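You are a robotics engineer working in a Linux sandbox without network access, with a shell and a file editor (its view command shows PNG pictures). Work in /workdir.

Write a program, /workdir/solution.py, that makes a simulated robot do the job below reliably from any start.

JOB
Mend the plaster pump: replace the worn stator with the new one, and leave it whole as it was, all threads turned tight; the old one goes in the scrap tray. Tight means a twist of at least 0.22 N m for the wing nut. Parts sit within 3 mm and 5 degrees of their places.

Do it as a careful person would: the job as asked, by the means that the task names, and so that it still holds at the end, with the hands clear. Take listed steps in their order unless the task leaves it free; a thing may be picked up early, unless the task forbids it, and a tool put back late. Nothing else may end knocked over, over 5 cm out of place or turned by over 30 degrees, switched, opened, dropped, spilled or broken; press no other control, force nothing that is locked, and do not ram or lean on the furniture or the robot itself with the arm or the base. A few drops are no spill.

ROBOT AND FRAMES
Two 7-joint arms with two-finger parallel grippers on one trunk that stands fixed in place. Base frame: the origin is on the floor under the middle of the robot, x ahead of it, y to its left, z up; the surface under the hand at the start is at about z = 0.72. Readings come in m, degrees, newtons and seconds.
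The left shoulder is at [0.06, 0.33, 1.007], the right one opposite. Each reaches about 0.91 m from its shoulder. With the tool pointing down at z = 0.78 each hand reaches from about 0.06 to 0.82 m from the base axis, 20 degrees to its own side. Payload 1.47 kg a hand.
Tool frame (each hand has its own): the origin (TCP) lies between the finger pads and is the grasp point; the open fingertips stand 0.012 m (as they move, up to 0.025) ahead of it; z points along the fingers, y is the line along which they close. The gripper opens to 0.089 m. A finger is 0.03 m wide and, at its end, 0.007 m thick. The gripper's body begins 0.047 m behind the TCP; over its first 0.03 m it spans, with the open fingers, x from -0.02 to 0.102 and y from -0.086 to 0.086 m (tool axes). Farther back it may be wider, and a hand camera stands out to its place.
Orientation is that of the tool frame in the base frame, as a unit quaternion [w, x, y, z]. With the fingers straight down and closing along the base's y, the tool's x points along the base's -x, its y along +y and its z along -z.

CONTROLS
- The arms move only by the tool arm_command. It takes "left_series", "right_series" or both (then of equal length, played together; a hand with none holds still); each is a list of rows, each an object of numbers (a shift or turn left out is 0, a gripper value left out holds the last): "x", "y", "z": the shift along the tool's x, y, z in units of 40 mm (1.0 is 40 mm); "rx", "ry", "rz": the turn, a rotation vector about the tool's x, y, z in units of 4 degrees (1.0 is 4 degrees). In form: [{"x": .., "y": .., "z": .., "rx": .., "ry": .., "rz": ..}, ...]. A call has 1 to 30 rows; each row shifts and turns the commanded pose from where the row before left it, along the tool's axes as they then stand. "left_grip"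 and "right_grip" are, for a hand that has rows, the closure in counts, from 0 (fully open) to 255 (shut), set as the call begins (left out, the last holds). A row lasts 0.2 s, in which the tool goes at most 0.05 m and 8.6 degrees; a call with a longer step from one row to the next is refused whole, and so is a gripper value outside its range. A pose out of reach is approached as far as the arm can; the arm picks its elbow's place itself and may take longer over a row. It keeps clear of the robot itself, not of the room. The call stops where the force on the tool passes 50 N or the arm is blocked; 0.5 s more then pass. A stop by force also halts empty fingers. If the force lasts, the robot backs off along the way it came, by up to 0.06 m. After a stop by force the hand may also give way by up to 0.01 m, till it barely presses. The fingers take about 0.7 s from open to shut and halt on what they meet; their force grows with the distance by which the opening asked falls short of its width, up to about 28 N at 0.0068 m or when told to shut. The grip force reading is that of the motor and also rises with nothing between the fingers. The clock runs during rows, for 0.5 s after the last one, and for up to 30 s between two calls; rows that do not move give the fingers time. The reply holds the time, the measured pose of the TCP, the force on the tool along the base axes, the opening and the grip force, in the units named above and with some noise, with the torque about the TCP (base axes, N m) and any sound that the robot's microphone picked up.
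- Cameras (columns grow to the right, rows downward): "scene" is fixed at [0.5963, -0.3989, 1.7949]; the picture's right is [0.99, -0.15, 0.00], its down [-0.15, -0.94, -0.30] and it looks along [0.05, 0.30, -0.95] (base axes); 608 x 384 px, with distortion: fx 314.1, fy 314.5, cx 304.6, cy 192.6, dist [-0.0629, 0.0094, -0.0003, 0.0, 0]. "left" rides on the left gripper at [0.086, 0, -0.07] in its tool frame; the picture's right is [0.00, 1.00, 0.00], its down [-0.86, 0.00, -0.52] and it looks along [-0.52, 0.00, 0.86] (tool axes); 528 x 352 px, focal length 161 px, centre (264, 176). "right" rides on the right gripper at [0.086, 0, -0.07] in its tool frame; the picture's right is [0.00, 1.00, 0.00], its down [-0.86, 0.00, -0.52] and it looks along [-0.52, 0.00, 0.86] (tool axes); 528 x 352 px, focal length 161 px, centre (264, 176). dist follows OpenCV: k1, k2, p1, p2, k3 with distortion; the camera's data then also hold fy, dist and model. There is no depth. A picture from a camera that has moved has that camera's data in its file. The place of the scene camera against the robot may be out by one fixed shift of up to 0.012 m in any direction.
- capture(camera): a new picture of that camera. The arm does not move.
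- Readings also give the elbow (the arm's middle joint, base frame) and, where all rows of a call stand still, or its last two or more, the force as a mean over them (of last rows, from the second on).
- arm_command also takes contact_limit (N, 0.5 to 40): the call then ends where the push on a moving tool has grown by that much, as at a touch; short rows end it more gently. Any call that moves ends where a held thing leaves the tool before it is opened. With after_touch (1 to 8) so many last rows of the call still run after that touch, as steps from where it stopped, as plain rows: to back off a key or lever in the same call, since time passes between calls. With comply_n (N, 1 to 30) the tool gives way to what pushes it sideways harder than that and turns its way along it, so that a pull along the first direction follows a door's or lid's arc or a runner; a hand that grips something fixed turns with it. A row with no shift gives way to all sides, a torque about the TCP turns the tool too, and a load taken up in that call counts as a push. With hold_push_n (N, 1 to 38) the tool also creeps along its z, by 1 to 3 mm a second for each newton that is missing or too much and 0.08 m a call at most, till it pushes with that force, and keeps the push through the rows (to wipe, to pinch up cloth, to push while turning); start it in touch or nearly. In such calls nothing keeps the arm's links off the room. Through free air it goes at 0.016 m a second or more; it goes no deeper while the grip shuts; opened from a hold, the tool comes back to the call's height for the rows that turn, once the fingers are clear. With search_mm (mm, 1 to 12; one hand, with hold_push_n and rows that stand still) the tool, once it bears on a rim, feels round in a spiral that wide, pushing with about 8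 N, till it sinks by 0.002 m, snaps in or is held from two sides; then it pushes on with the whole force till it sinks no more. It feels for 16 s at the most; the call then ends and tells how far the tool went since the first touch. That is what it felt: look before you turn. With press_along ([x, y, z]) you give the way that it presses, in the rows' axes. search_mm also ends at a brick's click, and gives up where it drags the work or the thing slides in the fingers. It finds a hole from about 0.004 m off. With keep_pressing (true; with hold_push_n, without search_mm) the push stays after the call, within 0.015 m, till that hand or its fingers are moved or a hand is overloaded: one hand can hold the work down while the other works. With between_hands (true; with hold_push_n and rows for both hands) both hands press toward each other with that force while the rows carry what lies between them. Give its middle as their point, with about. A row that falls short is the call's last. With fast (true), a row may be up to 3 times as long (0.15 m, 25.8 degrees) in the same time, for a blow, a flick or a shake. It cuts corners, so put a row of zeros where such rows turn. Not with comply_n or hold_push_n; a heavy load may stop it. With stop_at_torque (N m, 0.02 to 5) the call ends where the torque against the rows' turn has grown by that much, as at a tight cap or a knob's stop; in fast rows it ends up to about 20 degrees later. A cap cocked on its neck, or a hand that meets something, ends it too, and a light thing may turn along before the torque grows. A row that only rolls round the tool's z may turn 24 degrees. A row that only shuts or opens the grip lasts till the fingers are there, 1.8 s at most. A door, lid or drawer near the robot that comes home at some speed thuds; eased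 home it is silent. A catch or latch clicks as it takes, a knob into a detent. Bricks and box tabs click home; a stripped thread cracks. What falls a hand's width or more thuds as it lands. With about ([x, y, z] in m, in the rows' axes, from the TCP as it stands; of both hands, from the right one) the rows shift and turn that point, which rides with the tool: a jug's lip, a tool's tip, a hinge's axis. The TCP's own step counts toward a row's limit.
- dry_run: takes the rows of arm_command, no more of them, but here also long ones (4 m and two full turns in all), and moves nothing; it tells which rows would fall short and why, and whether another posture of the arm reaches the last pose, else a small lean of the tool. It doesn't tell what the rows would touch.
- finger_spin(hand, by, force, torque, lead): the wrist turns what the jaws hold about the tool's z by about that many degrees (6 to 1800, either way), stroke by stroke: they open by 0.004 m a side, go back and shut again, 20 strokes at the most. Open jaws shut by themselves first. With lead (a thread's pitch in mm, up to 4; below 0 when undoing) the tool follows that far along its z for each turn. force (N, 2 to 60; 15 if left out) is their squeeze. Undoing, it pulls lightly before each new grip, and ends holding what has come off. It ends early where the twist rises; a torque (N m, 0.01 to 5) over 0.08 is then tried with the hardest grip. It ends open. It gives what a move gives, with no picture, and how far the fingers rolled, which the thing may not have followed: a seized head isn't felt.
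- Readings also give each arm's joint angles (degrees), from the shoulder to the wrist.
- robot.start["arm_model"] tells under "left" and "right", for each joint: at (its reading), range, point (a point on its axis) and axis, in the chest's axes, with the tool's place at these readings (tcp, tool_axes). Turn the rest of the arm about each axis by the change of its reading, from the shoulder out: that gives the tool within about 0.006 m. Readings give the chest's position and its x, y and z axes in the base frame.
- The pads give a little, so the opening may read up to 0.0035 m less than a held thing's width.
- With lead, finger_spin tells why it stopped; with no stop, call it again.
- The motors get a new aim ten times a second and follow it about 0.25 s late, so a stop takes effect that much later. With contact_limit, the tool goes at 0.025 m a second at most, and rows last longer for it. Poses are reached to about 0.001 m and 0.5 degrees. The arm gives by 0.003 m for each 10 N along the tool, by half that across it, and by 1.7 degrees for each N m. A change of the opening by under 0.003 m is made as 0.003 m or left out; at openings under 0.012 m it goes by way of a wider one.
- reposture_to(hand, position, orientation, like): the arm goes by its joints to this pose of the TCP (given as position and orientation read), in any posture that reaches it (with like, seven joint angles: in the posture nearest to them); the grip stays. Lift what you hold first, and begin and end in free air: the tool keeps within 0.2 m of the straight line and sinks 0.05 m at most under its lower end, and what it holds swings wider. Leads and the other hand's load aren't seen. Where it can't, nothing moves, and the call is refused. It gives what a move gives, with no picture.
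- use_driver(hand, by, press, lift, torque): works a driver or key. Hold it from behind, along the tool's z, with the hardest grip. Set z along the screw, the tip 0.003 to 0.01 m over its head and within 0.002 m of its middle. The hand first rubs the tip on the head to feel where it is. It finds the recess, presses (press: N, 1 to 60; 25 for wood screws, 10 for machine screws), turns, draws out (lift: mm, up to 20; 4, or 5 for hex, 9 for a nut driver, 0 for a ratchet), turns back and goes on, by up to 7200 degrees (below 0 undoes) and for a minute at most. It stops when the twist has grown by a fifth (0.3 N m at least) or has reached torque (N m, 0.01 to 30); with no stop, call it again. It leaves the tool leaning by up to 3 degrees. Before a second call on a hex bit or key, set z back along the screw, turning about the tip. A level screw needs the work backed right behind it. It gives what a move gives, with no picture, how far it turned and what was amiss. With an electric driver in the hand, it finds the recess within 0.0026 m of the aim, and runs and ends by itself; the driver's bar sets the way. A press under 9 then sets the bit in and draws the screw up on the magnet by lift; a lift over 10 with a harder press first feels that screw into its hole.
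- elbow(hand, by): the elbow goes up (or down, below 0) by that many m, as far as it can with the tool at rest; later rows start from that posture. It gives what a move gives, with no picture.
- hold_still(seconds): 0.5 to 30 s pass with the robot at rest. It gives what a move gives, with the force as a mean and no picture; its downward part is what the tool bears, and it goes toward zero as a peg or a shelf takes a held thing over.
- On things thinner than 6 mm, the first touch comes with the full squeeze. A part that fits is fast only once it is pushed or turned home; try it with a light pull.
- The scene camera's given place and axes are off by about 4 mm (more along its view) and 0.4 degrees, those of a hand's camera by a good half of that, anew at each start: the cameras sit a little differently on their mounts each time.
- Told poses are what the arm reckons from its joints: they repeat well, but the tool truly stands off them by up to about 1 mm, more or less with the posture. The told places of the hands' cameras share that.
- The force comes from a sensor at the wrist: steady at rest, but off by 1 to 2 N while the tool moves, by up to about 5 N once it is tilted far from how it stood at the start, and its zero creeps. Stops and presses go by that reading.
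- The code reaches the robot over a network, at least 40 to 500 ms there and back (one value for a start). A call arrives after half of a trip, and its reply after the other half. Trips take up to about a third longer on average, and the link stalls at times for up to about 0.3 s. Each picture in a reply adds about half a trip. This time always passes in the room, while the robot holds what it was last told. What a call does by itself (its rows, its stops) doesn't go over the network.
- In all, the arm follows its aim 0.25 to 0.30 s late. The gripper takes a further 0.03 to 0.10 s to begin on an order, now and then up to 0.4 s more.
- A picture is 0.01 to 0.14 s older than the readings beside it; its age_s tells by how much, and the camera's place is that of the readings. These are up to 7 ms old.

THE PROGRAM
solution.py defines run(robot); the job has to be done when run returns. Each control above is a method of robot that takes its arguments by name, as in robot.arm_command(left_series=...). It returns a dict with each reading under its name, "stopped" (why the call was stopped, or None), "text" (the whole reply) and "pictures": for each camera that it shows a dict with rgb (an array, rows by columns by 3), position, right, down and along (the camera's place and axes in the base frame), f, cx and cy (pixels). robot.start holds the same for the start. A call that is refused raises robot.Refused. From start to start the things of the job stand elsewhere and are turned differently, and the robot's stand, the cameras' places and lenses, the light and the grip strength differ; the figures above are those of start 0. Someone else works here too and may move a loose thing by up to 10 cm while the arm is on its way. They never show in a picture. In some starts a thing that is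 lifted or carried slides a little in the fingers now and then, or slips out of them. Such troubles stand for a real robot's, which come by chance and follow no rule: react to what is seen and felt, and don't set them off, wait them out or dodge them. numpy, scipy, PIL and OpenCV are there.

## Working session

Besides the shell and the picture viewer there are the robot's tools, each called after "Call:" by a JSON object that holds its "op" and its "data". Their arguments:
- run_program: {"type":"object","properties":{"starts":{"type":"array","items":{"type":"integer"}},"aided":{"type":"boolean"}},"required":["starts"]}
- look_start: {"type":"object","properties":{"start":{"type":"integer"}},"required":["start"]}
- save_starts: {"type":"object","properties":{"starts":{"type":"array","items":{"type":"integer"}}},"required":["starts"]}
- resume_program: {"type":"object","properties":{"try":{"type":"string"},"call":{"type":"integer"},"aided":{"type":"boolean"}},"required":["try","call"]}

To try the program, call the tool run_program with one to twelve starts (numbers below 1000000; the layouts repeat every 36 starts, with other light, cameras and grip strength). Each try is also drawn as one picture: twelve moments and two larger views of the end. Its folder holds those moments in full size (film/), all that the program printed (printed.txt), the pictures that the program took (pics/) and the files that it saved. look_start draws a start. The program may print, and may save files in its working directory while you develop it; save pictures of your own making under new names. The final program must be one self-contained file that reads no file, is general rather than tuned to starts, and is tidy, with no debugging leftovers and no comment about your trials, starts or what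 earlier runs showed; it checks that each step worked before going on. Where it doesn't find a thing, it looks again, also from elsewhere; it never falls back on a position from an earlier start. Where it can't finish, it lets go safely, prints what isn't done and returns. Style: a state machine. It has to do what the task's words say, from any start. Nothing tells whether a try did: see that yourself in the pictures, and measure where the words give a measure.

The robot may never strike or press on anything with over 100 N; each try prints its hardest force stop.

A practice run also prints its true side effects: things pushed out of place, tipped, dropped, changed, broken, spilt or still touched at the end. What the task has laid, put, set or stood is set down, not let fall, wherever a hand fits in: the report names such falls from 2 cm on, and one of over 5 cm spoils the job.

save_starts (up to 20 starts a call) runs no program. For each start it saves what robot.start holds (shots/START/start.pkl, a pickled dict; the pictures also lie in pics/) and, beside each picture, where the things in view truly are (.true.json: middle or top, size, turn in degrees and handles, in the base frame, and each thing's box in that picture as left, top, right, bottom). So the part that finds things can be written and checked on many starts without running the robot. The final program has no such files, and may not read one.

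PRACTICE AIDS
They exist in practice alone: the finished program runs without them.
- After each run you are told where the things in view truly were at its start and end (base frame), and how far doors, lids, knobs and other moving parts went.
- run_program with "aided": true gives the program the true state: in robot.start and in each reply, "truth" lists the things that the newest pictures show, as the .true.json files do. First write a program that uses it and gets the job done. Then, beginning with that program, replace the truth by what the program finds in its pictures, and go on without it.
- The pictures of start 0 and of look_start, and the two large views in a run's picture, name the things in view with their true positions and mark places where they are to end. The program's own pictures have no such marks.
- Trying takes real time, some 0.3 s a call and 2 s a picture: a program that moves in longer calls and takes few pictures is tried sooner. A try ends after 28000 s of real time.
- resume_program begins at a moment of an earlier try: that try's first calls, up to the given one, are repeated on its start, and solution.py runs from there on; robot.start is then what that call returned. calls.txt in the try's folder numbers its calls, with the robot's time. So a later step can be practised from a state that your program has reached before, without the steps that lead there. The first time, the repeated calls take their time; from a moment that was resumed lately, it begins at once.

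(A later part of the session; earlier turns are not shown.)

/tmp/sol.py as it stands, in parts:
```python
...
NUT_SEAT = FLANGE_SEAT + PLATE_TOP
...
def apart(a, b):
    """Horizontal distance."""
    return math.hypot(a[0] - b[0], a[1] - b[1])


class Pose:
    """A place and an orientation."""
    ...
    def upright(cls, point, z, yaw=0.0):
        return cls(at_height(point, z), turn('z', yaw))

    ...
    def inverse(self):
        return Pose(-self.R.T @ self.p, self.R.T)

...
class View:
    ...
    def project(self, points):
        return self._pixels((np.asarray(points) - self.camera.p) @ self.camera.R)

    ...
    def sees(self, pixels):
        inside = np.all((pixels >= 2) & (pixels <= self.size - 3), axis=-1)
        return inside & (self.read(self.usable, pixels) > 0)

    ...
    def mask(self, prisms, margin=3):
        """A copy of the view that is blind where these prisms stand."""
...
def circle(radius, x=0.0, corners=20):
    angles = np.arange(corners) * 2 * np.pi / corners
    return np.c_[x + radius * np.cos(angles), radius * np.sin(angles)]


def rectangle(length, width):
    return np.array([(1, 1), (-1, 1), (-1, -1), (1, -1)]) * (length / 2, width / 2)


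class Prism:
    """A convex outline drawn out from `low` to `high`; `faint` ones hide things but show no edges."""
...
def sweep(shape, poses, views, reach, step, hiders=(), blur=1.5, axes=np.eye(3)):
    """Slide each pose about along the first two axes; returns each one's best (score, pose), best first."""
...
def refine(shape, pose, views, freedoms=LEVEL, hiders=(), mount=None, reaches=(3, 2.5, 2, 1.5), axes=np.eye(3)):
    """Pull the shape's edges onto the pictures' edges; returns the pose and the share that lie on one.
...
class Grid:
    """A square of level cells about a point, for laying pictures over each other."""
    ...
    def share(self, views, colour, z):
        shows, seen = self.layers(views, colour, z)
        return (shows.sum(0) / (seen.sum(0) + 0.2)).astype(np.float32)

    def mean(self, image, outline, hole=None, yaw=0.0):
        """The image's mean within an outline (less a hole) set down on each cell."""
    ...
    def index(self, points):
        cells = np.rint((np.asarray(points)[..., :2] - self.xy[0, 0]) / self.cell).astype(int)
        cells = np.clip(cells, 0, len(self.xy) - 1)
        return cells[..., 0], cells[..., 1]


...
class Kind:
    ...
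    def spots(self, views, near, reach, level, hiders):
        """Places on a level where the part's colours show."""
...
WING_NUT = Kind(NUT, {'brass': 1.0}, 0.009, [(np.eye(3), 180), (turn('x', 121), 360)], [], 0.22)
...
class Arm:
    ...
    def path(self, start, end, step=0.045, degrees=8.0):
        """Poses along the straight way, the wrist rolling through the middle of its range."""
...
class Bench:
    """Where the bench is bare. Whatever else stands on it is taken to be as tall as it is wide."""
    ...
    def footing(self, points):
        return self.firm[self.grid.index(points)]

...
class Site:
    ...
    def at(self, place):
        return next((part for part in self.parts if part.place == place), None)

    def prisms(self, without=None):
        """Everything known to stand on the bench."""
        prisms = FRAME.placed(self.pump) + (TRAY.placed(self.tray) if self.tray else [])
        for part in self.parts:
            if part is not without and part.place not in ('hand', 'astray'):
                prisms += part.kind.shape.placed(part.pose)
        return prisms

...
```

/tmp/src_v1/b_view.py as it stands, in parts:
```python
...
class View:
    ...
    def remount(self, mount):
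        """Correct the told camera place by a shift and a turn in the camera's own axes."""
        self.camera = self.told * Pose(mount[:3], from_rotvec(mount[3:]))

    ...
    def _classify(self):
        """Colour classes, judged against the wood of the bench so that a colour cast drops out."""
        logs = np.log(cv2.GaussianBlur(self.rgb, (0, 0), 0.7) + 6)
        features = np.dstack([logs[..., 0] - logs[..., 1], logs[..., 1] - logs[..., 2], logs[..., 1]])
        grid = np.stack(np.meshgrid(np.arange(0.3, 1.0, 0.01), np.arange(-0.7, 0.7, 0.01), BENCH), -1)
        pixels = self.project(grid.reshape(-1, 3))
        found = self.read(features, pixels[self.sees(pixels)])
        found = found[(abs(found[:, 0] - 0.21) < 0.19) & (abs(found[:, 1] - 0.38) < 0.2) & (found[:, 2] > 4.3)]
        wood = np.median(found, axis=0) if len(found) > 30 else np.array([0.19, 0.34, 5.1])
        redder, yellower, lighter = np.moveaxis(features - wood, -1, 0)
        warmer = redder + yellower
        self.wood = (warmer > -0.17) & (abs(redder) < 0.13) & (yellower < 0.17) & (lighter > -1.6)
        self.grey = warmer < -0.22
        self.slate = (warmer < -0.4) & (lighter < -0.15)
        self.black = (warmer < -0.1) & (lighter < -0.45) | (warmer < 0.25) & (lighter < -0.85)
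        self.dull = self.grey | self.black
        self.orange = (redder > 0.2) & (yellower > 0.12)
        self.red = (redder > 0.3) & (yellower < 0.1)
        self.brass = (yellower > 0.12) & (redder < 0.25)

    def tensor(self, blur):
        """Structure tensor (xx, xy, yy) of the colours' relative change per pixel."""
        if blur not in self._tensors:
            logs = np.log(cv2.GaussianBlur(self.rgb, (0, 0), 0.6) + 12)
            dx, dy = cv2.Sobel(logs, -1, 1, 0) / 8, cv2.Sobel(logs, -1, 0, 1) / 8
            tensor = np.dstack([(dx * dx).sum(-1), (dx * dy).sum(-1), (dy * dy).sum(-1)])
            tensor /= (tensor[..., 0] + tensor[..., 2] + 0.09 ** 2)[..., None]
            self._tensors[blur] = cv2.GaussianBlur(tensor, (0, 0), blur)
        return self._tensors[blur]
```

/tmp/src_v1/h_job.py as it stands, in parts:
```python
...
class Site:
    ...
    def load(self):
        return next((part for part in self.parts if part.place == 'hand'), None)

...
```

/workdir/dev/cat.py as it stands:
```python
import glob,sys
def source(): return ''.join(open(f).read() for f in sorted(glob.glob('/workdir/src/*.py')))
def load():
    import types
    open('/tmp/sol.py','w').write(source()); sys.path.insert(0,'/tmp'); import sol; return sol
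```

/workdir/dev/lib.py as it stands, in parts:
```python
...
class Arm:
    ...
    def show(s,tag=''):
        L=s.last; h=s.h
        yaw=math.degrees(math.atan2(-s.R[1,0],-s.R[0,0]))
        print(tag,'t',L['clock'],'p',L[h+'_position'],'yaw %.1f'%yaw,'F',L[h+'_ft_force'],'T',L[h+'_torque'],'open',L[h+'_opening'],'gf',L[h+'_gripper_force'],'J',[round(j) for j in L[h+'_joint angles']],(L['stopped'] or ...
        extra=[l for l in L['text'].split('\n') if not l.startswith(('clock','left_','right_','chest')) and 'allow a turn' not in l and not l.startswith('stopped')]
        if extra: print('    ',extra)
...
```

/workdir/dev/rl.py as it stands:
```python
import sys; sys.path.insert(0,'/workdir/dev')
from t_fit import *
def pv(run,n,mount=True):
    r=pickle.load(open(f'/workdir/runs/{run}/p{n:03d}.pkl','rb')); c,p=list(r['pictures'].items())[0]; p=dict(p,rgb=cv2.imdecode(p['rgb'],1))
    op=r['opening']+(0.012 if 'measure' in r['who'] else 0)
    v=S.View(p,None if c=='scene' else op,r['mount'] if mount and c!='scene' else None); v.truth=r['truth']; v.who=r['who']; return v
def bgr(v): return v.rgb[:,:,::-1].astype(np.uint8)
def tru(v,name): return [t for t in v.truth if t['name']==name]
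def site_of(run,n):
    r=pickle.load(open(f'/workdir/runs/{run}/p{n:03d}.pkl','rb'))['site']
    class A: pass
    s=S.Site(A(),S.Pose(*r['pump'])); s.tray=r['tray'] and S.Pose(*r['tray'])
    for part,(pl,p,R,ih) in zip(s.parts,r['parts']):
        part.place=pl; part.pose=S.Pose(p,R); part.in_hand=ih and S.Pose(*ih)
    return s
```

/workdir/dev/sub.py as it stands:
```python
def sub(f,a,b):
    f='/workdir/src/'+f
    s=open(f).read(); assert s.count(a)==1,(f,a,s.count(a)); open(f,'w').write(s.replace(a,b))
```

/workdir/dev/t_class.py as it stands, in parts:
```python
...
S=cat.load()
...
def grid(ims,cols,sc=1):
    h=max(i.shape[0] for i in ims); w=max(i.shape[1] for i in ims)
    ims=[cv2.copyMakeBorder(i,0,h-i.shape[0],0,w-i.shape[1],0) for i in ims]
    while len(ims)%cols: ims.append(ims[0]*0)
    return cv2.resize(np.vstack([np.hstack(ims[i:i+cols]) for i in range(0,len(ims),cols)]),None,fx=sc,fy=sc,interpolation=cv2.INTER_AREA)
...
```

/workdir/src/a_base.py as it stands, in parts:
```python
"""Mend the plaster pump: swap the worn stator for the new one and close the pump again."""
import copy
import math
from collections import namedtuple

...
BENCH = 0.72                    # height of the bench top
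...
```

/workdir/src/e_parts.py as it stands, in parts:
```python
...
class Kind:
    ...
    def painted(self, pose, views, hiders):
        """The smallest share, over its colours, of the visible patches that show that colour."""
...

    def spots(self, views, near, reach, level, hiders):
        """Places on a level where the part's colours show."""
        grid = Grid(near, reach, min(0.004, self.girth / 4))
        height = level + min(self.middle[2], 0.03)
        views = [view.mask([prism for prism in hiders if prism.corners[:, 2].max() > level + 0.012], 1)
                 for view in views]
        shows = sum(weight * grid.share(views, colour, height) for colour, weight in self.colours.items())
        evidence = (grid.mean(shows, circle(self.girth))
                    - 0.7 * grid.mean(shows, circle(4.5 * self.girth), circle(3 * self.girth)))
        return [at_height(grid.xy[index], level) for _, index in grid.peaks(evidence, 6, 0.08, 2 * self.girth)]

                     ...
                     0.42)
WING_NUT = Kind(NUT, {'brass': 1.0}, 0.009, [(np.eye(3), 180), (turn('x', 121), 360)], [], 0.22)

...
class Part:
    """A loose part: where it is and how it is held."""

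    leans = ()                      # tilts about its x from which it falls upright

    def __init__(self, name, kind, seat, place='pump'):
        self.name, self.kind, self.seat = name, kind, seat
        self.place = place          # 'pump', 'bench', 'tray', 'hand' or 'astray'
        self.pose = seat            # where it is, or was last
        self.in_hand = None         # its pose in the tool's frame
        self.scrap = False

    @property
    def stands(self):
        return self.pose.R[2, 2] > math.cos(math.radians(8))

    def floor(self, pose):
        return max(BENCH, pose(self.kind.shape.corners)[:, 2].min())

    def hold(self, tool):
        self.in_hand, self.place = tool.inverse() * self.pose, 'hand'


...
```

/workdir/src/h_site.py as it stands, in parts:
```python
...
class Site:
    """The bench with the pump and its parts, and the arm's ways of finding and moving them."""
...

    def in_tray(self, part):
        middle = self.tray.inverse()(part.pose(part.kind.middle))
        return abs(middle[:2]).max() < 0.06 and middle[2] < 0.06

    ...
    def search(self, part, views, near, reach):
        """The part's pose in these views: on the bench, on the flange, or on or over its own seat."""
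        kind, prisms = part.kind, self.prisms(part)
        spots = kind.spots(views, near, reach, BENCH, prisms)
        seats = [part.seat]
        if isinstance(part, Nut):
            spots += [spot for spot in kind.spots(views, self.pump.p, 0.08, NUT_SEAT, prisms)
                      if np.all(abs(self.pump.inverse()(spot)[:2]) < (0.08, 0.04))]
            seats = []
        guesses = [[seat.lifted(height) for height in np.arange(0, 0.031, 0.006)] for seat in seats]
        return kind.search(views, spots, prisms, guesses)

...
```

View /tmp/a.png

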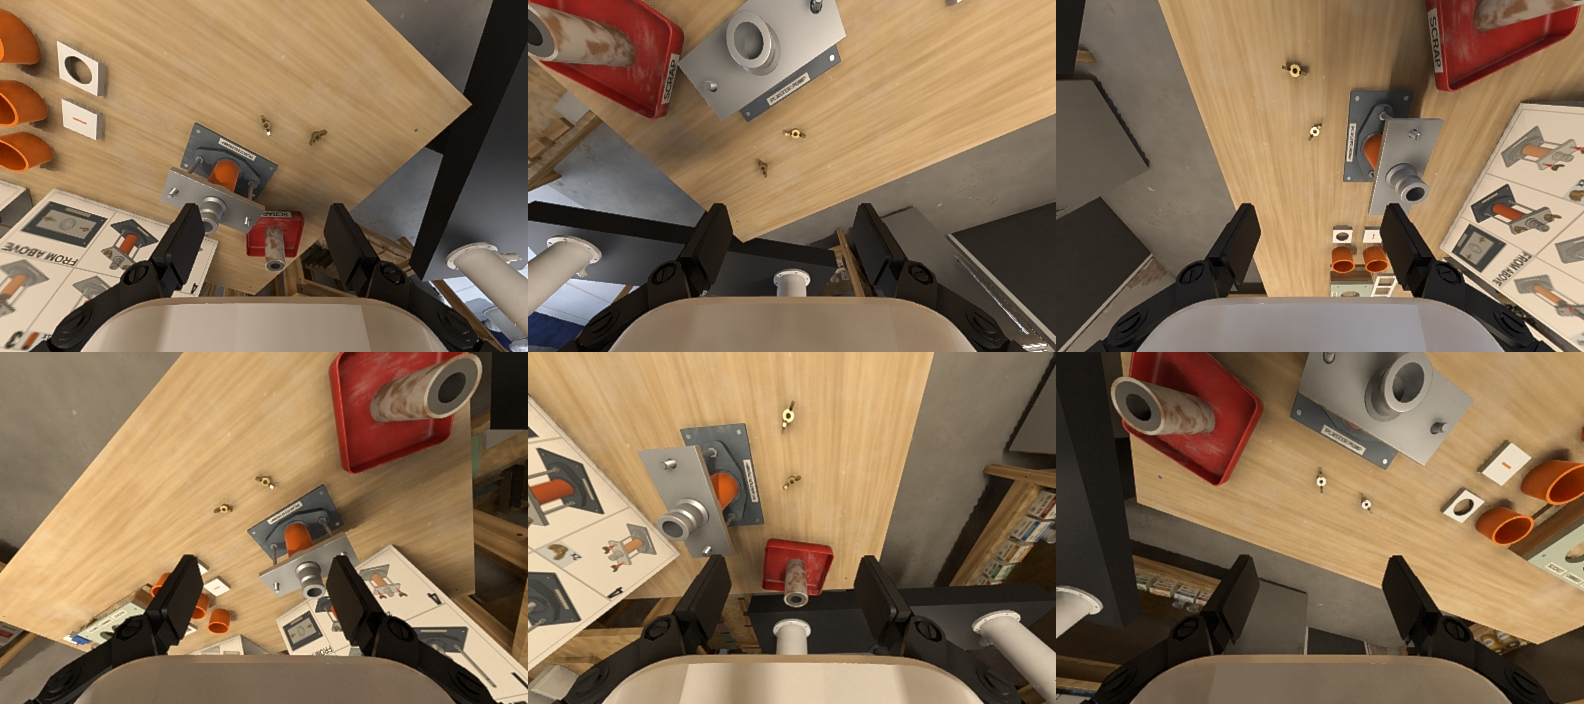

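```bash
cd /workdir && cat dev/t_class.py | head -30; cat > /tmp/v.py <<'EOF'
import sys; sys.path.insert(0,'/workdir/dev')
from rl import *
for run,ns in (('018_start5',(217,219,221)),('018_start8',(201,203,205)),('018_start8',(210,212,214)),('018_start8',(246,248,250))):
    V=[pv(run,n) for n in ns]; s=site_of(run,ns[0]); part=s.at('astray'); pr=s.prisms(part)
    print(run,[t['centre'] for t in tru(V[0],'wing nut')])
    for sp in S.WING_NUT.spots(V,part.pose.p,0.45,0.72,pr):
        k=S.WING_NUT
        poses=[S.Pose.upright(sp,sp[2],yaw)*rest for rest,period in k.rests for yaw in np.arange(0,period,12)]
        out=[]
        for sc,p in S.sweep(k.shape,poses,V,0.012,0.0015,pr)[:3]:
            p2,m=S.refine(k.shape,p,V,S.FREE,pr); s2=S.sweep(k.shape,[p2],V,0,0.0015,pr,blur=0.7)[0][0]
            out.append('%.2f m%.2f s%.2f l%.0f z%.3f'%(sc,m,s2,p2.lean,p2(k.shape.corners)[:,2].min()))
        print('  ',sp.round(3),out)
EOF
python3 /tmp/v.py
```

```text
import sys; sys.path.insert(0,'/workdir/dev')
import cat,pickle,cv2,numpy as np
S=cat.load()
def vis(v):
    o=(v.rgb[:,:,::-1]*0.25).astype(np.uint8)
    for m,c in ((v.wood,(60,120,150)),(v.grey,(170,170,170)),(v.slate,(200,100,30)),(v.black,(120,0,120)),(v.orange,(0,165,255)),(v.red,(0,0,255))): o[m]=c
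    o[v.usable==0]=(v.rgb[:,:,::-1][v.usable==0]*0.6+[0,60,0]).clip(0,255)
    return o
def grid(ims,cols,sc=1):
    h=max(i.shape[0] for i in ims); w=max(i.shape[1] for i in ims)
    ims=[cv2.copyMakeBorder(i,0,h-i.shape[0],0,w-i.shape[1],0) for i in ims]
    while len(ims)%cols: ims.append(ims[0]*0)
    return cv2.resize(np.vstack([np.hstack(ims[i:i+cols]) for i in range(0,len(ims),cols)]),None,fx=sc,fy=sc,interpolation=cv2.INTER_AREA)
def pk(f,op=0.0888,mount=None):
    r=pickle.load(open(f,'rb')); v=S.View(list(r['pictures'].values())[0],op,mount); v.truth=r.get('truth'); return v
if __name__=='__main__':
    ims=[]
    for i in (0,4,6,7,11,2):
        s=pickle.load(open(f'shots/{i}/start.pkl','rb')); ims.append(vis(S.View(s['pictures']['scene'])))
    for f in ('015_start1/s2','015_start1/c0','015_start2/s0','015_start2/c1','015_start6/c2','015_start23/c0','011_start0/v2','011_start0/v3'): ims.append(vis(pk(f'runs/{f}.pkl')))
    ims.append(vis(pk('runs/010_start0/v1b.pkl',0.051)))
    cv2.imwrite('/tmp/a.png',grid(ims,3,0.9))
018_start5 [[0.555, -0.207, 0.731], [0.465, -0.159, 0.731]]
   [ 0.985 -0.537  0.72 ] ['0.17 m0.68 s0.23 l67 z0.715', '0.17 m0.57 s0.25 l13 z0.717', '0.17 m0.56 s0.13 l63 z0.715']
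   [ 0.967 -0.537  0.72 ] ['0.17 m0.54 s0.25 l16 z0.718', '0.17 m0.54 s0.23 l19 z0.719', '0.17 m0.56 s0.13 l63 z0.715']
   [ 1.001 -0.521  0.72 ] ['0.16 m0.56 s0.17 l60 z0.717', '0.16 m0.54 s0.08 l58 z0.713', '0.16 m0.56 s0.06 l62 z0.714']
   [ 1.003 -0.501  0.72 ] ['0.17 m0.64 s0.22 l61 z0.715', '0.17 m0.52 s0.13 l70 z0.721', '0.17 m0.53 s0.23 l61 z0.715']
   [ 1.003 -0.481  0.72 ] ['0.17 m0.68 s0.22 l62 z0.716', '0.15 m0.65 s0.15 l63 z0.716', '0.15 m0.60 s0.12 l58 z0.716']
   [ 0.976 -0.553  0.72 ] ['0.18 m0.56 s0.24 l18 z0.718', '0.17 m0.54 s0.24 l17 z0.718', '0.17 m0.50 s0.15 l75 z0.720']
018_start8 [[0.56, 0.291, 0.731], [0.663, 0.289, 0.731]]
   [0.126 0.503 0.72 ] ['0.04 m0.56 s0.04 l17 z0.721', '0.04 m0.51 s0.05 l15 z0.720', '0.04 m0.65 s0.11 l71 z0.715']
   [0.119 0.521 0.72 ] ['0.05 m0.52 s0.08 l9 z0.720', '0.05 m0.52 s0.09 l8 z0.718', '0.05 m0.54 s0.10 l9 z0.719']
   [ 0.527 -0.145  0.72 ] ['0.20 m0.54 s0.23 l3 z0.718', '0.19 m0.56 s0.24 l10 z0.717', '0.18 m0.32 s0.12 l56 z0.718']
   [ 0.549 -0.082  0.72 ] ['0.23 m0.52 s0.24 l3 z0.722', '0.22 m0.46 s0.19 l5 z0.725', '0.21 m0.43 s0.22 l11 z0.722']
   [ 0.509 -0.147  0.72 ] ['0.18 m0.34 s0.16 l60 z0.720', '0.17 m0.27 s0.14 l62 z0.715', '0.16 m0.28 s0.15 l61 z0.715']
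   [ 0.428 -0.143  0.72 ] ['0.15 m0.48 s0.16 l57 z0.716', '0.14 m0.57 s0.15 l59 z0.719', '0.14 m0.46 s0.18 l58 z0.717']
018_start8 [[0.56, 0.291, 0.731], [0.663, 0.289, 0.731]]
   [0.216 0.539 0.72 ] ['0.18 m0.45 s0.20 l64 z0.720', '0.17 m0.53 s0.13 l68 z0.722', '0.17 m0.53 s0.21 l9 z0.715']
   [0.119 0.508 0.72 ] ['0.11 m0.52 s0.18 l59 z0.716', '0.11 m0.68 s0.15 l52 z0.720', '0.10 m0.66 s0.14 l44 z0.714']
   [0.225 0.62  0.72 ] ['0.17 m0.38 s0.19 l3 z0.716', '0.16 m0.43 s0.23 l11 z0.718', '0.15 m0.34 s0.18 l6 z0.717']
   [0.214 0.557 0.72 ] ['0.23 m0.56 s0.24 l3 z0.713', '0.22 m0.63 s0.20 l5 z0.717', '0.21 m0.40 s0.24 l61 z0.719']
   [0.227 0.602 0.72 ] ['0.25 m0.57 s0.29 l14 z0.714', '0.22 m0.55 s0.32 l3 z0.717', '0.21 m0.37 s0.26 l5 z0.715']
   [0.232 0.53  0.72 ] ['0.14 m0.43 s0.15 l6 z0.718', '0.14 m0.50 s0.18 l5 z0.717', '0.14 m0.47 s0.23 l72 z0.724']
018_start8 [[0.56, 0.291, 0.731], [0.663, 0.289, 0.731]]
   [ 0.529 -0.145  0.72 ] ['0.20 m0.44 s0.21 l3 z0.718', '0.19 m0.62 s0.20 l6 z0.721', '0.18 m0.55 s0.22 l10 z0.716']
   [0.119 0.501 0.72 ] ['0.06 m0.69 s0.23 l58 z0.710', '0.06 m0.53 s0.09 l10 z0.720', '0.06 m0.46 s0.05 l20 z0.718']
   [0.119 0.521 0.72 ] ['0.06 m0.45 s0.09 l8 z0.720', '0.05 m0.48 s0.10 l8 z0.719', '0.04 m0.52 s0.08 l6 z0.719']
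   [0.144 0.73  0.72 ] ['0.21 m0.44 s0.18 l57 z0.714', '0.20 m0.46 s0.16 l46 z0.717', '0.20 m0.57 s0.21 l5 z0.718']
   [0.153 0.625 0.72 ] ['0.18 m0.57 s0.26 l58 z0.713', '0.18 m0.57 s0.26 l63 z0.715', '0.17 m0.49 s0.25 l51 z0.711']
   [ 0.47  -0.143  0.72 ] ['0.16 m0.39 s0.21 l57 z0.722', '0.16 m0.27 s0.15 l54 z0.718', '0.15 m0.37 s0.09 l59 z0.718']
```

```bash
cd /workdir && cat > /tmp/e.py <<'EOF'
import sys; sys.path.insert(0,'/workdir/dev')
from sub import sub
sub('b_view.py',"""        self.brass = (yellower > 0.12) & (redder < 0.25)
""","""
    @functools.cached_property
    def speck(self):
        \"\"\"Small things: what differs from most of what lies within a few centimetres of it.\"\"\"
        window = 2 * int(np.clip(0.025 * self.focal[0] / (self.camera.p[2] - BENCH), 3, 40)) + 1
        around = cv2.medianBlur(self.rgb.astype(np.uint8), window)
        change = np.log((cv2.GaussianBlur(self.rgb, (0, 0), 0.5) + 12) / (around + 12.0))
        return np.maximum(abs(change).max(-1), 1.5 * np.ptp(change, axis=-1)) > 0.2
""")
sub('a_base.py',"import copy\n","import copy\nimport functools\n")
sub('e_parts.py',"{'brass': 1.0}","{'speck': 1.0}")
EOF
python3 /tmp/e.py; cat > /tmp/v.py <<'EOF'
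import sys; sys.path.insert(0,'/workdir/dev')
from rl import *
ims=[]
for run,ns in (('018_start5',(217,219,221)),('018_start8',(201,203,205)),('018_start8',(119,123,253))):
  for n in ns:
    v=pv(run,n); im=bgr(v)//2; im[v.speck]=(0,255,255); ims.append(im)
cv2.imwrite('/tmp/a.png',grid(ims,3))
for run,ns in (('018_start5',(217,219,221)),('018_start8',(201,203,205)),('018_start8',(210,212,214)),('018_start8',(246,248,250))):
    V=[pv(run,n) for n in ns]; s=site_of(run,ns[0]); part=s.at('astray'); pr=s.prisms(part)
    print(run,[t['centre'] for t in tru(V[0],'wing nut')])
    for sp in S.WING_NUT.spots(V,part.pose.p,0.45,0.72,pr):
        k=S.WING_NUT
        poses=[S.Pose.upright(sp,sp[2],yaw)*rest for rest,period in k.rests for yaw in np.arange(0,period,12)]
        out=[]
        for sc,p in S.sweep(k.shape,poses,V,0.012,0.0015,pr)[:3]:
            p2,m=S.refine(k.shape,p,V,S.FREE,pr); s2=S.sweep(k.shape,[p2],V,0,0.0015,pr,blur=0.7)[0][0]
            out.append('%.2f m%.2f s%.2f l%.0f z%.3f'%(sc,m,s2,p2.lean,p2(k.shape.corners)[:,2].min()))
        print('  ',sp.round(3),out)
EOF
python3 /tmp/v.py
```

```text
018_start5 [[0.555, -0.207, 0.731], [0.465, -0.159, 0.731]]
   [ 0.602 -0.152  0.72 ] ['0.18 m0.65 s0.20 l47 z0.714', '0.18 m0.61 s0.12 l47 z0.714', '0.17 m0.66 s0.17 l5 z0.717']
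   [ 0.686 -0.233  0.72 ] ['0.17 m0.57 s0.24 l77 z0.718', '0.16 m0.53 s0.23 l56 z0.714', '0.15 m0.58 s0.21 l68 z0.716']
   [0.798 0.113 0.72 ] ['0.21 m0.62 s0.26 l4 z0.722', '0.19 m0.53 s0.22 l7 z0.725', '0.19 m0.60 s0.20 l9 z0.722']
   [ 0.852 -0.301  0.72 ] ['0.18 m0.43 s0.18 l14 z0.720', '0.18 m0.52 s0.22 l12 z0.727', '0.16 m0.42 s0.23 l10 z0.720']
   [ 0.645 -0.195  0.72 ] ['0.22 m0.60 s0.12 l45 z0.712', '0.21 m0.69 s0.20 l6 z0.719', '0.19 m0.60 s0.20 l47 z0.714']
   [ 0.202 -0.143  0.72 ] ['0.22 m0.32 s0.17 l78 z0.726', '0.18 m0.31 s0.22 l62 z0.708', '0.18 m0.30 s0.14 l70 z0.728']
018_start8 [[0.56, 0.291, 0.731], [0.663, 0.289, 0.731]]
   [0.236 0.213 0.72 ] ['0.16 m0.38 s0.14 l60 z0.716', '0.15 m0.45 s0.13 l46 z0.710', '0.15 m0.23 s0.11 l68 z0.720']
   [0.23  0.721 0.72 ] ['0.28 m0.48 s0.27 l8 z0.716', '0.25 m0.57 s0.29 l13 z0.718', '0.22 m0.55 s0.24 l14 z0.717']
   [0.533 0.366 0.72 ] ['0.21 m0.62 s0.23 l48 z0.714', '0.19 m0.66 s0.30 l60 z0.714', '0.18 m0.70 s0.38 l61 z0.714']
   [0.815 0.438 0.72 ] ['0.20 m0.54 s0.26 l60 z0.721', '0.18 m0.55 s0.24 l6 z0.721', '0.18 m0.49 s0.23 l10 z0.716']
   [0.533 0.465 0.72 ] ['0.37 m0.74 s0.23 l55 z0.715', '0.37 m0.70 s0.38 l52 z0.719', '0.27 m0.65 s0.46 l50 z0.720']
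   [0.158 0.341 0.72 ] ['0.19 m0.39 s0.22 l71 z0.721', '0.19 m0.55 s0.12 l58 z0.715', '0.17 m0.56 s0.11 l58 z0.716']
018_start8 [[0.56, 0.291, 0.731], [0.663, 0.289, 0.731]]
   [0.432 0.715 0.72 ] ['0.18 m0.65 s0.27 l56 z0.717', '0.17 m0.60 s0.21 l62 z0.717', '0.15 m0.66 s0.26 l54 z0.715']
   [0.243 0.224 0.72 ] ['0.17 m0.39 s0.17 l54 z0.722', '0.15 m0.71 s0.30 l8 z0.719', '0.15 m0.48 s0.19 l52 z0.712']
   [0.644 0.73  0.72 ] ['0.27 m0.48 s0.34 l51 z0.712', '0.27 m0.45 s0.32 l58 z0.714', '0.25 m0.44 s0.33 l47 z0.711']
   [0.533 0.366 0.72 ] ['0.21 m0.59 s0.34 l51 z0.710', '0.20 m0.58 s0.31 l52 z0.713', '0.15 m0.61 s0.28 l53 z0.712']
   [0.155 0.37  0.72 ] ['0.20 m0.64 s0.07 l54 z0.713', '0.16 m0.76 s0.23 l59 z0.715', '0.15 m0.48 s0.16 l52 z0.716']
   [0.356 0.712 0.72 ] ['0.25 m0.43 s0.24 l19 z0.719', '0.23 m0.54 s0.23 l3 z0.716', '0.22 m0.60 s0.23 l8 z0.720']
018_start8 [[0.56, 0.291, 0.731], [0.663, 0.289, 0.731]]
   [0.236 0.211 0.72 ] ['0.18 m0.41 s0.15 l59 z0.718', '0.16 m0.34 s0.15 l63 z0.719', '0.15 m0.35 s0.19 l59 z0.723']
   [0.23  0.721 0.72 ] ['0.30 m0.48 s0.30 l4 z0.715', '0.27 m0.52 s0.28 l10 z0.715', '0.24 m0.46 s0.22 l14 z0.714']
   [0.815 0.44  0.72 ] ['0.22 m0.49 s0.27 l59 z0.724', '0.19 m0.57 s0.23 l49 z0.720', '0.19 m0.51 s0.27 l58 z0.724']
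   [0.155 0.346 0.72 ] ['0.19 m0.45 s0.17 l65 z0.719', '0.19 m0.55 s0.11 l59 z0.713', '0.16 m0.49 s0.14 l61 z0.717']
   [0.479 0.431 0.72 ] ['0.14 m0.54 s0.13 l60 z0.720', '0.14 m0.52 s0.18 l60 z0.722', '0.13 m0.59 s0.21 l81 z0.716']
   [0.641 0.724 0.72 ] ['0.15 m0.53 s0.20 l62 z0.723', '0.15 m0.52 s0.18 l63 z0.716', '0.15 m0.48 s0.15 l53 z0.727']
```

View /tmp/a.png

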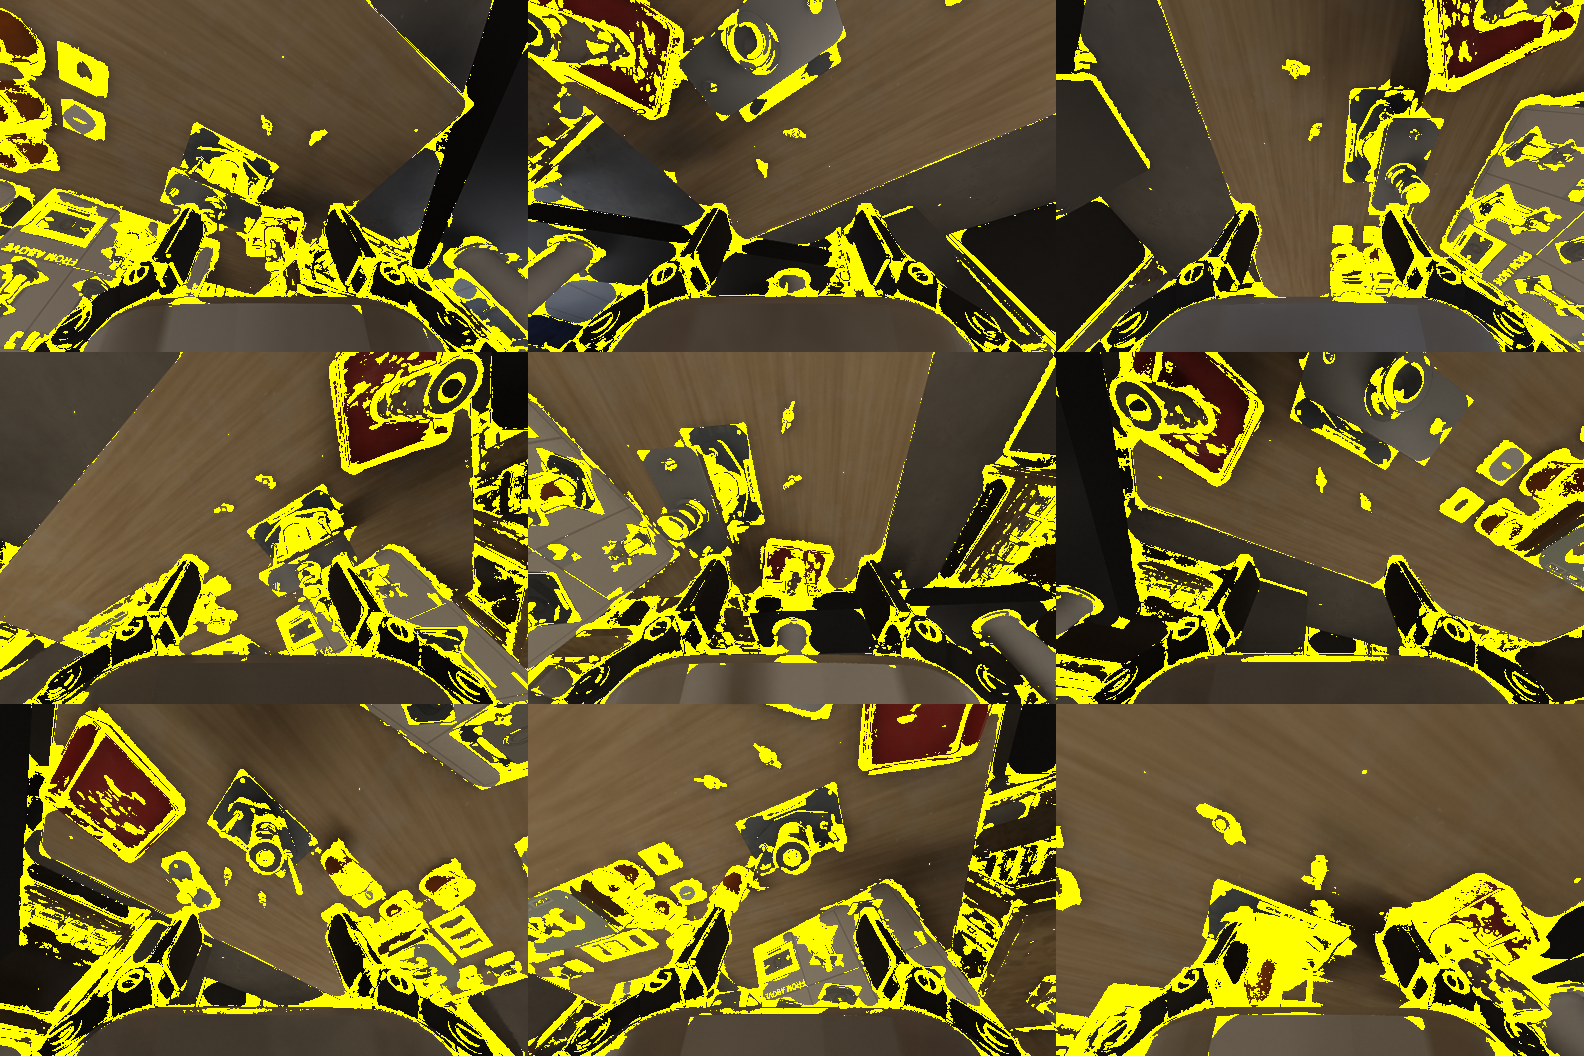

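```bash
cd /workdir && cat > /tmp/v.py <<'EOF'
import sys; sys.path.insert(0,'/workdir/dev')
from rl import *
import glob,os
crops=[];F=[]
for f in sorted(glob.glob('runs/018_*/p*.pkl')):
    run=f.split('/')[1]; n=int(f[-7:-4]); r=pickle.load(open(f,'rb'))
    if 'scan' not in r['who'] or 'inspect' in r['who']: continue
    v=pv(run,n)
    logs = np.log(cv2.GaussianBlur(v.rgb, (0, 0), 0.7) + 6)
    ft=np.dstack([logs[..., 0] - logs[..., 1], logs[..., 1] - logs[..., 2], logs[..., 1]])
    ft=ft-np.median(ft[v.wood&(v.usable>0)],axis=0)
    for t in tru(v,'wing nut'):
        if t['centre'][2]>0.74: continue
        px=v.project(np.array(t['centre']))
        if not v.sees(px) or min(px)<20 or px[0]>508 or px[1]>330: continue
        x,y=np.rint(px).astype(int); c=v.rgb[y-16:y+16,x-16:x+16]
        m=np.zeros(v.speck.shape,bool); m[y-7:y+8,x-7:x+8]=v.speck[y-7:y+8,x-7:x+8]
        F.append(ft[m]); crops.append(cv2.resize(c[:,:,::-1].astype(np.uint8),None,fx=4,fy=4,interpolation=cv2.INTER_CUBIC))
F=np.concatenate(F); print(len(crops)); print(np.percentile(F,[1,5,15,50,85,95,99],axis=0).round(2))
cv2.imwrite('/tmp/a.png',grid(crops[:72],12))
EOF
python3 /tmp/v.py
```

```text
54
[[-0.21 -0.31 -1.1 ]
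 [-0.19 -0.25 -0.88]
 [-0.15 -0.14 -0.67]
 [ 0.02  0.1  -0.35]
 [ 0.09  0.28  0.25]
 [ 0.13  0.37  0.35]
 [ 0.15  0.5   0.42]]
```

View /tmp/a.png

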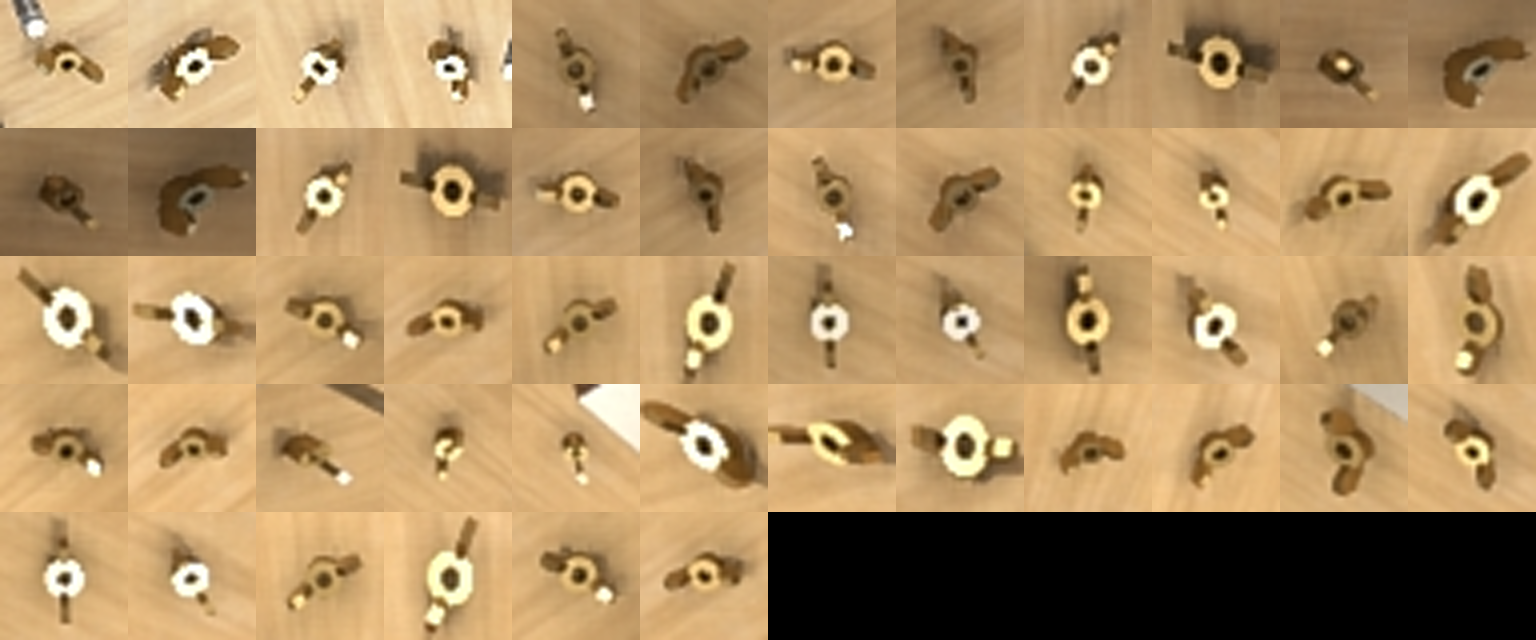

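```bash
cd /workdir && cat > /tmp/e.py <<'EOF'
import sys; sys.path.insert(0,'/workdir/dev')
from sub import sub
sub('b_view.py',"""        self.red = (redder > 0.3) & (yellower < 0.1)
""","""        self.red = (redder > 0.3) & (yellower < 0.1)
        self.warm = (abs(redder - 0.02) < 0.17) & (yellower > 0.0)
""")
sub('b_view.py',"""    def tensor(self""","""    @property
    def brass(self):
        return self.speck & self.warm

    def tensor(self""")
sub('e_parts.py',"{'speck': 1.0}","{'brass': 1.0, 'speck': 0.3}")
sub('e_parts.py','''    def spots(self, views, near, reach, level, hiders):
        """Places on a level where the part's colours show."""''','''    def spots(self, views, near, reach, level, hiders, within=lambda points: True):
        """Places on a level, within bounds, where the part's colours show."""''')
sub('e_parts.py','''circle(3 * self.girth)))
''','''circle(3 * self.girth))) * within(grid.xy)
''')
sub('h_site.py','''        spots = kind.spots(views, near, reach, BENCH, prisms)
''','''        spots = kind.spots(views, near, reach, BENCH, prisms, lambda points: self.bench.footing(points) > -0.04)
''')
sub('h_site.py','''            spots += [spot for spot in kind.spots(views, self.pump.p, 0.08, NUT_SEAT, prisms)
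                      if np.all(abs(self.pump.inverse()(spot)[:2]) < (0.08, 0.04))]
''','''            spots += kind.spots(views, self.pump.p, 0.08, NUT_SEAT, prisms, self.over_flange)
''')
sub('h_site.py','''    def in_tray(self''','''    def over_flange(self, points):
        return np.all(abs((points - self.pump.p[:2]) @ self.pump.R[:2, :2]) < (0.08, 0.04), axis=-1)

    def in_tray(self''')
EOF
python3 /tmp/e.py; cat >> dev/rl.py <<'EOF'
import glob
def pics(run):
    out=[]
    for f in sorted(glob.glob(f'/workdir/runs/{run}/p[0-9]*.pkl')): out.append((int(f.split('/')[-1][1:-4]),pickle.load(open(f,'rb'))['who']))
    return sorted(out)
_B={}
def bench_of(run):
    if run not in _B:
        P=pics(run); ns=[n for n,w in P if w.startswith(('find_pump','survey'))][-6:]; nxt=[n for n,w in P if n>ns[-1]][0]
        s=site_of(run,nxt); s0=S.Site(s.arm,s.pump); s0.tray=s.tray; s0.new.pose,s0.new.place=s.new.pose,s.new.place
        m=pickle.load(open(f'/workdir/runs/{run}/p{nxt:03d}.pkl','rb'))['mount']; V=[pv(run,n) for n in ns]
        for v in V: v.remount(m)
        _B[run]=S.Bench(V,s.pump.p,s0.prisms()+[S.Prism(S.rectangle(0.15,0.16),0,0.035,s.tray)])
    return _B[run]
def scans(run):
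    ns=[n for n,w in pics(run) if 'scan' in w]; return [ns[i:i+3] for i in range(0,len(ns)-2,3)]
EOF
cat > dev/t_nut.py <<'EOF'
import sys; sys.path.insert(0,'/workdir/dev')
from rl import *
k=S.WING_NUT
for run in [d.split('/')[-1] for a in sys.argv[1:] for d in sorted(glob.glob('/workdir/runs/'+a+'*'))]:
  for ns in scans(run):
    s=site_of(run,ns[0]); 
    loose=[n for n in s.nuts if n.place in('astray','bench')]
    if not loose: continue
    V=[pv(run,n) for n in ns]; s.bench=bench_of(run); part=([n for n in loose if n.place=='astray']+loose)[0]; pr=s.prisms(part)
    T={tuple(t['centre']):t for v in V for t in tru(v,'wing nut')}
    near=np.mean([v.camera.p for v in V],0)
    print(run,ns[0],near[:2].round(2),[(t['centre'],t['tilt']) for t in T.values()])
    for sp in k.spots(V,near,0.45,0.72,pr,lambda p:s.bench.footing(p)>-0.04)+k.spots(V,s.pump.p,0.08,S.NUT_SEAT,pr,s.over_flange):
        poses=[S.Pose.upright(sp,sp[2],yaw)*rest for rest,period in k.rests for yaw in np.arange(0,period,12)]
        out=[]
        for sc,p in S.sweep(k.shape,poses,V,0.012,0.0015,pr)[:3]:
            p2,m=S.refine(k.shape,p,V,S.FREE,pr); s2=S.sweep(k.shape,[p2],V,0,0.0015,pr,blur=0.7)[0][0]
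            out.append((m*s2,'m%.2f s%.2f p%.2f l%.0f z%.3f e%.0f'%(m,s2,k.painted(p2,V,pr),np.degrees(np.arccos(p2.R[2,2])),p2(k.shape.corners)[:,2].min(),1e3*min([np.linalg.norm(p2(k.middle)-c) for c in T]+[9]))))
        true=any(S.apart(sp,c)<0.015 for c in T)
        if true or max(out)[0]>0.16: print('  ','TRUE ' if true else '     ',sp.round(3),max(out)[1])
EOF
python3 dev/t_nut.py 018
```

```text
018_start1 142 [ 0.7 -0.2] [([0.606, -0.336, 0.731], 0), ([0.712, -0.371, 0.731], 0)]
         [0.612 0.211 0.72 ] m0.78 s0.26 p1.00 l6 z0.718 e557
         [ 1.05  -0.318  0.72 ] m0.59 s0.31 p1.00 l116 z0.725 e334
   TRUE  [ 0.607 -0.325  0.72 ] m0.89 s0.30 p1.00 l2 z0.720 e1
018_start5 217 [ 0.56 -0.2 ] [([0.555, -0.207, 0.731], 0), ([0.465, -0.159, 0.731], 0)]
         [0.559 0.244 0.72 ] m0.65 s0.27 p1.00 l105 z0.723 e421
         [ 1.    -0.323  0.72 ] m0.55 s0.34 p1.00 l134 z0.719 e459
         [ 0.661 -0.051  0.72 ] m0.71 s0.40 p1.00 l122 z0.715 e190
018_start5 226 [ 0.7  -0.49] [([0.555, -0.207, 0.731], 0), ([0.465, -0.159, 0.731], 0)]
   TRUE  [ 0.56  -0.214  0.72 ] m0.87 s0.34 p1.00 l9 z0.714 e10
         [ 0.695 -0.09   0.72 ] m0.69 s0.53 p1.00 l129 z0.723 e173
         [ 1.07 -0.63  0.72] m0.47 s0.35 p1.00 l130 z0.711 e683
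         [ 0.732 -0.165  0.856] m0.56 s0.30 p1.00 l6 z0.857 e225
018_start5 237 [ 0.71 -0.45] [([0.555, -0.207, 0.731], 0), ([0.465, -0.159, 0.731], 0)]
   TRUE  [ 0.556 -0.208  0.72 ] m0.87 s0.34 p1.00 l5 z0.717 e4
         [ 0.668 -0.044  0.72 ] m0.91 s0.30 p1.00 l119 z0.721 e181
         [ 0.667 -0.099  0.856] m0.58 s0.29 p1.00 l118 z0.858 e198
         [ 0.694 -0.12   0.856] m0.53 s0.31 p1.00 l6 z0.854 e215
018_start5 246 [ 0.55 -0.2 ] [([0.555, -0.207, 0.731], 0), ([0.465, -0.159, 0.731], 0)]
         [ 0.66  -0.052  0.72 ] m0.55 s0.34 p1.00 l127 z0.733 e177
         [ 0.995 -0.322  0.72 ] m0.48 s0.34 p1.00 l132 z0.719 e459
018_start8 119 [0.56 0.42] [([0.562, 0.29, 0.731], 0), ([0.663, 0.289, 0.731], 0)]
         [0.913 0.615 0.72 ] m0.55 s0.37 p1.00 l138 z0.714 e406
         [0.906 0.514 0.72 ] m0.59 s0.29 p1.00 l127 z0.721 e313
         [0.557 0.422 0.856] m0.54 s0.30 p1.00 l117 z0.856 e185
018_start8 201 [0.56 0.29] [([0.56, 0.291, 0.731], 0), ([0.663, 0.289, 0.731], 0)]
         [0.893 0.595 0.72 ] m0.75 s0.35 p1.00 l97 z0.726 e383
         [0.907 0.609 0.72 ] m0.71 s0.31 p1.00 l106 z0.722 e390
         [0.907 0.411 0.72 ] m0.56 s0.33 p1.00 l131 z0.724 e270
018_start8 210 [0.56 0.21] [([0.56, 0.291, 0.731], 0), ([0.663, 0.289, 0.731], 0)]
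   TRUE  [0.559 0.289 0.72 ] m0.87 s0.34 p1.00 l1 z0.720 e1
         [0.896 0.597 0.72 ] m0.61 s0.27 p1.00 l116 z0.724 e385
         [0.489 0.489 0.72 ] m0.67 s0.29 p1.00 l135 z0.725 e202
         [0.37  0.653 0.72 ] m0.61 s0.32 p1.00 l8 z0.720 e412
         [0.383 0.606 0.72 ] m0.58 s0.32 p1.00 l15 z0.718 e359
         [0.91 0.61 0.72] m0.70 s0.28 p1.00 l114 z0.726 e387
018_start8 219 [0.21 0.64] [([0.56, 0.291, 0.731], 0), ([0.663, 0.289, 0.731], 0)]
         [0.545 0.304 0.72 ] m0.72 s0.32 p1.00 l3 z0.718 e10
         [0.235 0.306 0.72 ] m0.53 s0.35 p1.00 l115 z0.710 e323
         [0.237 0.324 0.72 ] m0.53 s0.35 p1.00 l115 z0.710 e323
         [0.217 0.308 0.72 ] m0.64 s0.34 p1.00 l5 z0.721 e342
   TRUE  [0.559 0.29  0.72 ] m0.68 s0.33 p1.00 l10 z0.714 e6
         [0.237 0.342 0.72 ] m0.51 s0.33 p1.00 l114 z0.723 e328
018_start8 228 [0.36 0.42] [([0.56, 0.291, 0.731], 0), ([0.663, 0.289, 0.731], 0)]
   TRUE  [0.549 0.299 0.72 ] m0.85 s0.34 p1.00 l2 z0.721 e3
         [0.412 0.04  0.72 ] m0.71 s0.27 p1.00 l3 z0.718 e302
         [0.805 0.351 0.72 ] m0.65 s0.30 p1.00 l119 z0.715 e169
018_start8 237 [0.71 0.41] [([0.56, 0.291, 0.731], 0), ([0.663, 0.289, 0.731], 0)]
   TRUE  [0.558 0.296 0.72 ] m0.87 s0.44 p1.00 l1 z0.721 e2
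         [0.475 0.48  0.72 ] m0.67 s0.32 p1.00 l136 z0.710 e217
018_start8 246 [0.56 0.29] [([0.56, 0.291, 0.731], 0), ([0.663, 0.289, 0.731], 0)]
         [0.894 0.595 0.72 ] m0.70 s0.32 p1.00 l102 z0.722 e388
         [0.912 0.613 0.72 ] m0.70 s0.32 p1.00 l102 z0.722 e388
         [0.907 0.507 0.72 ] m0.62 s0.33 p1.00 l116 z0.720 e334
```

```bash
cd /workdir && cat > /tmp/v.py <<'EOF'
import sys; sys.path.insert(0,'/workdir/dev')
from rl import *
ims=[]
for run,ns in (('018_start5',(217,219,221)),('018_start8',(201,203,205))):
    V=[pv(run,n) for n in ns]; s=site_of(run,ns[0]); part=s.at('astray'); pr=s.prisms(part); b=bench_of(run)
    g=S.Grid(part.pose.p,0.45,0.00225); V=[v.mask([p for p in pr if p.corners[:,2].max()>0.732],1) for v in V]
    br=g.share(V,'brass',0.7315); sp=g.share(V,'speck',0.7315); wd=g.share(V,'wood',0.72)
    ims+=[(np.dstack([b.footing(g.xy)>0,b.footing(g.xy)>-0.04,wd])*200).astype(np.uint8),(np.dstack([sp,br,br])*255).astype(np.uint8)]
    e=g.mean(br+0.3*sp,S.circle(0.009))-0.7*g.mean(br+0.3*sp,S.circle(0.04),S.circle(0.027))
    ims+=[cv2.applyColorMap((e*400).clip(0,255).astype(np.uint8),cv2.COLORMAP_JET)]
    print([round(float(e[g.index(np.array(t['centre']))]),2) for t in tru(V[0],'wing nut')],e.max())
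cv2.imwrite('/tmp/a.png',grid(ims,3,1.2))
EOF
python3 /tmp/v.py
```

```text
[0.67, -0.0] 1.0215547
[0.48, -0.0] 1.0513726
```

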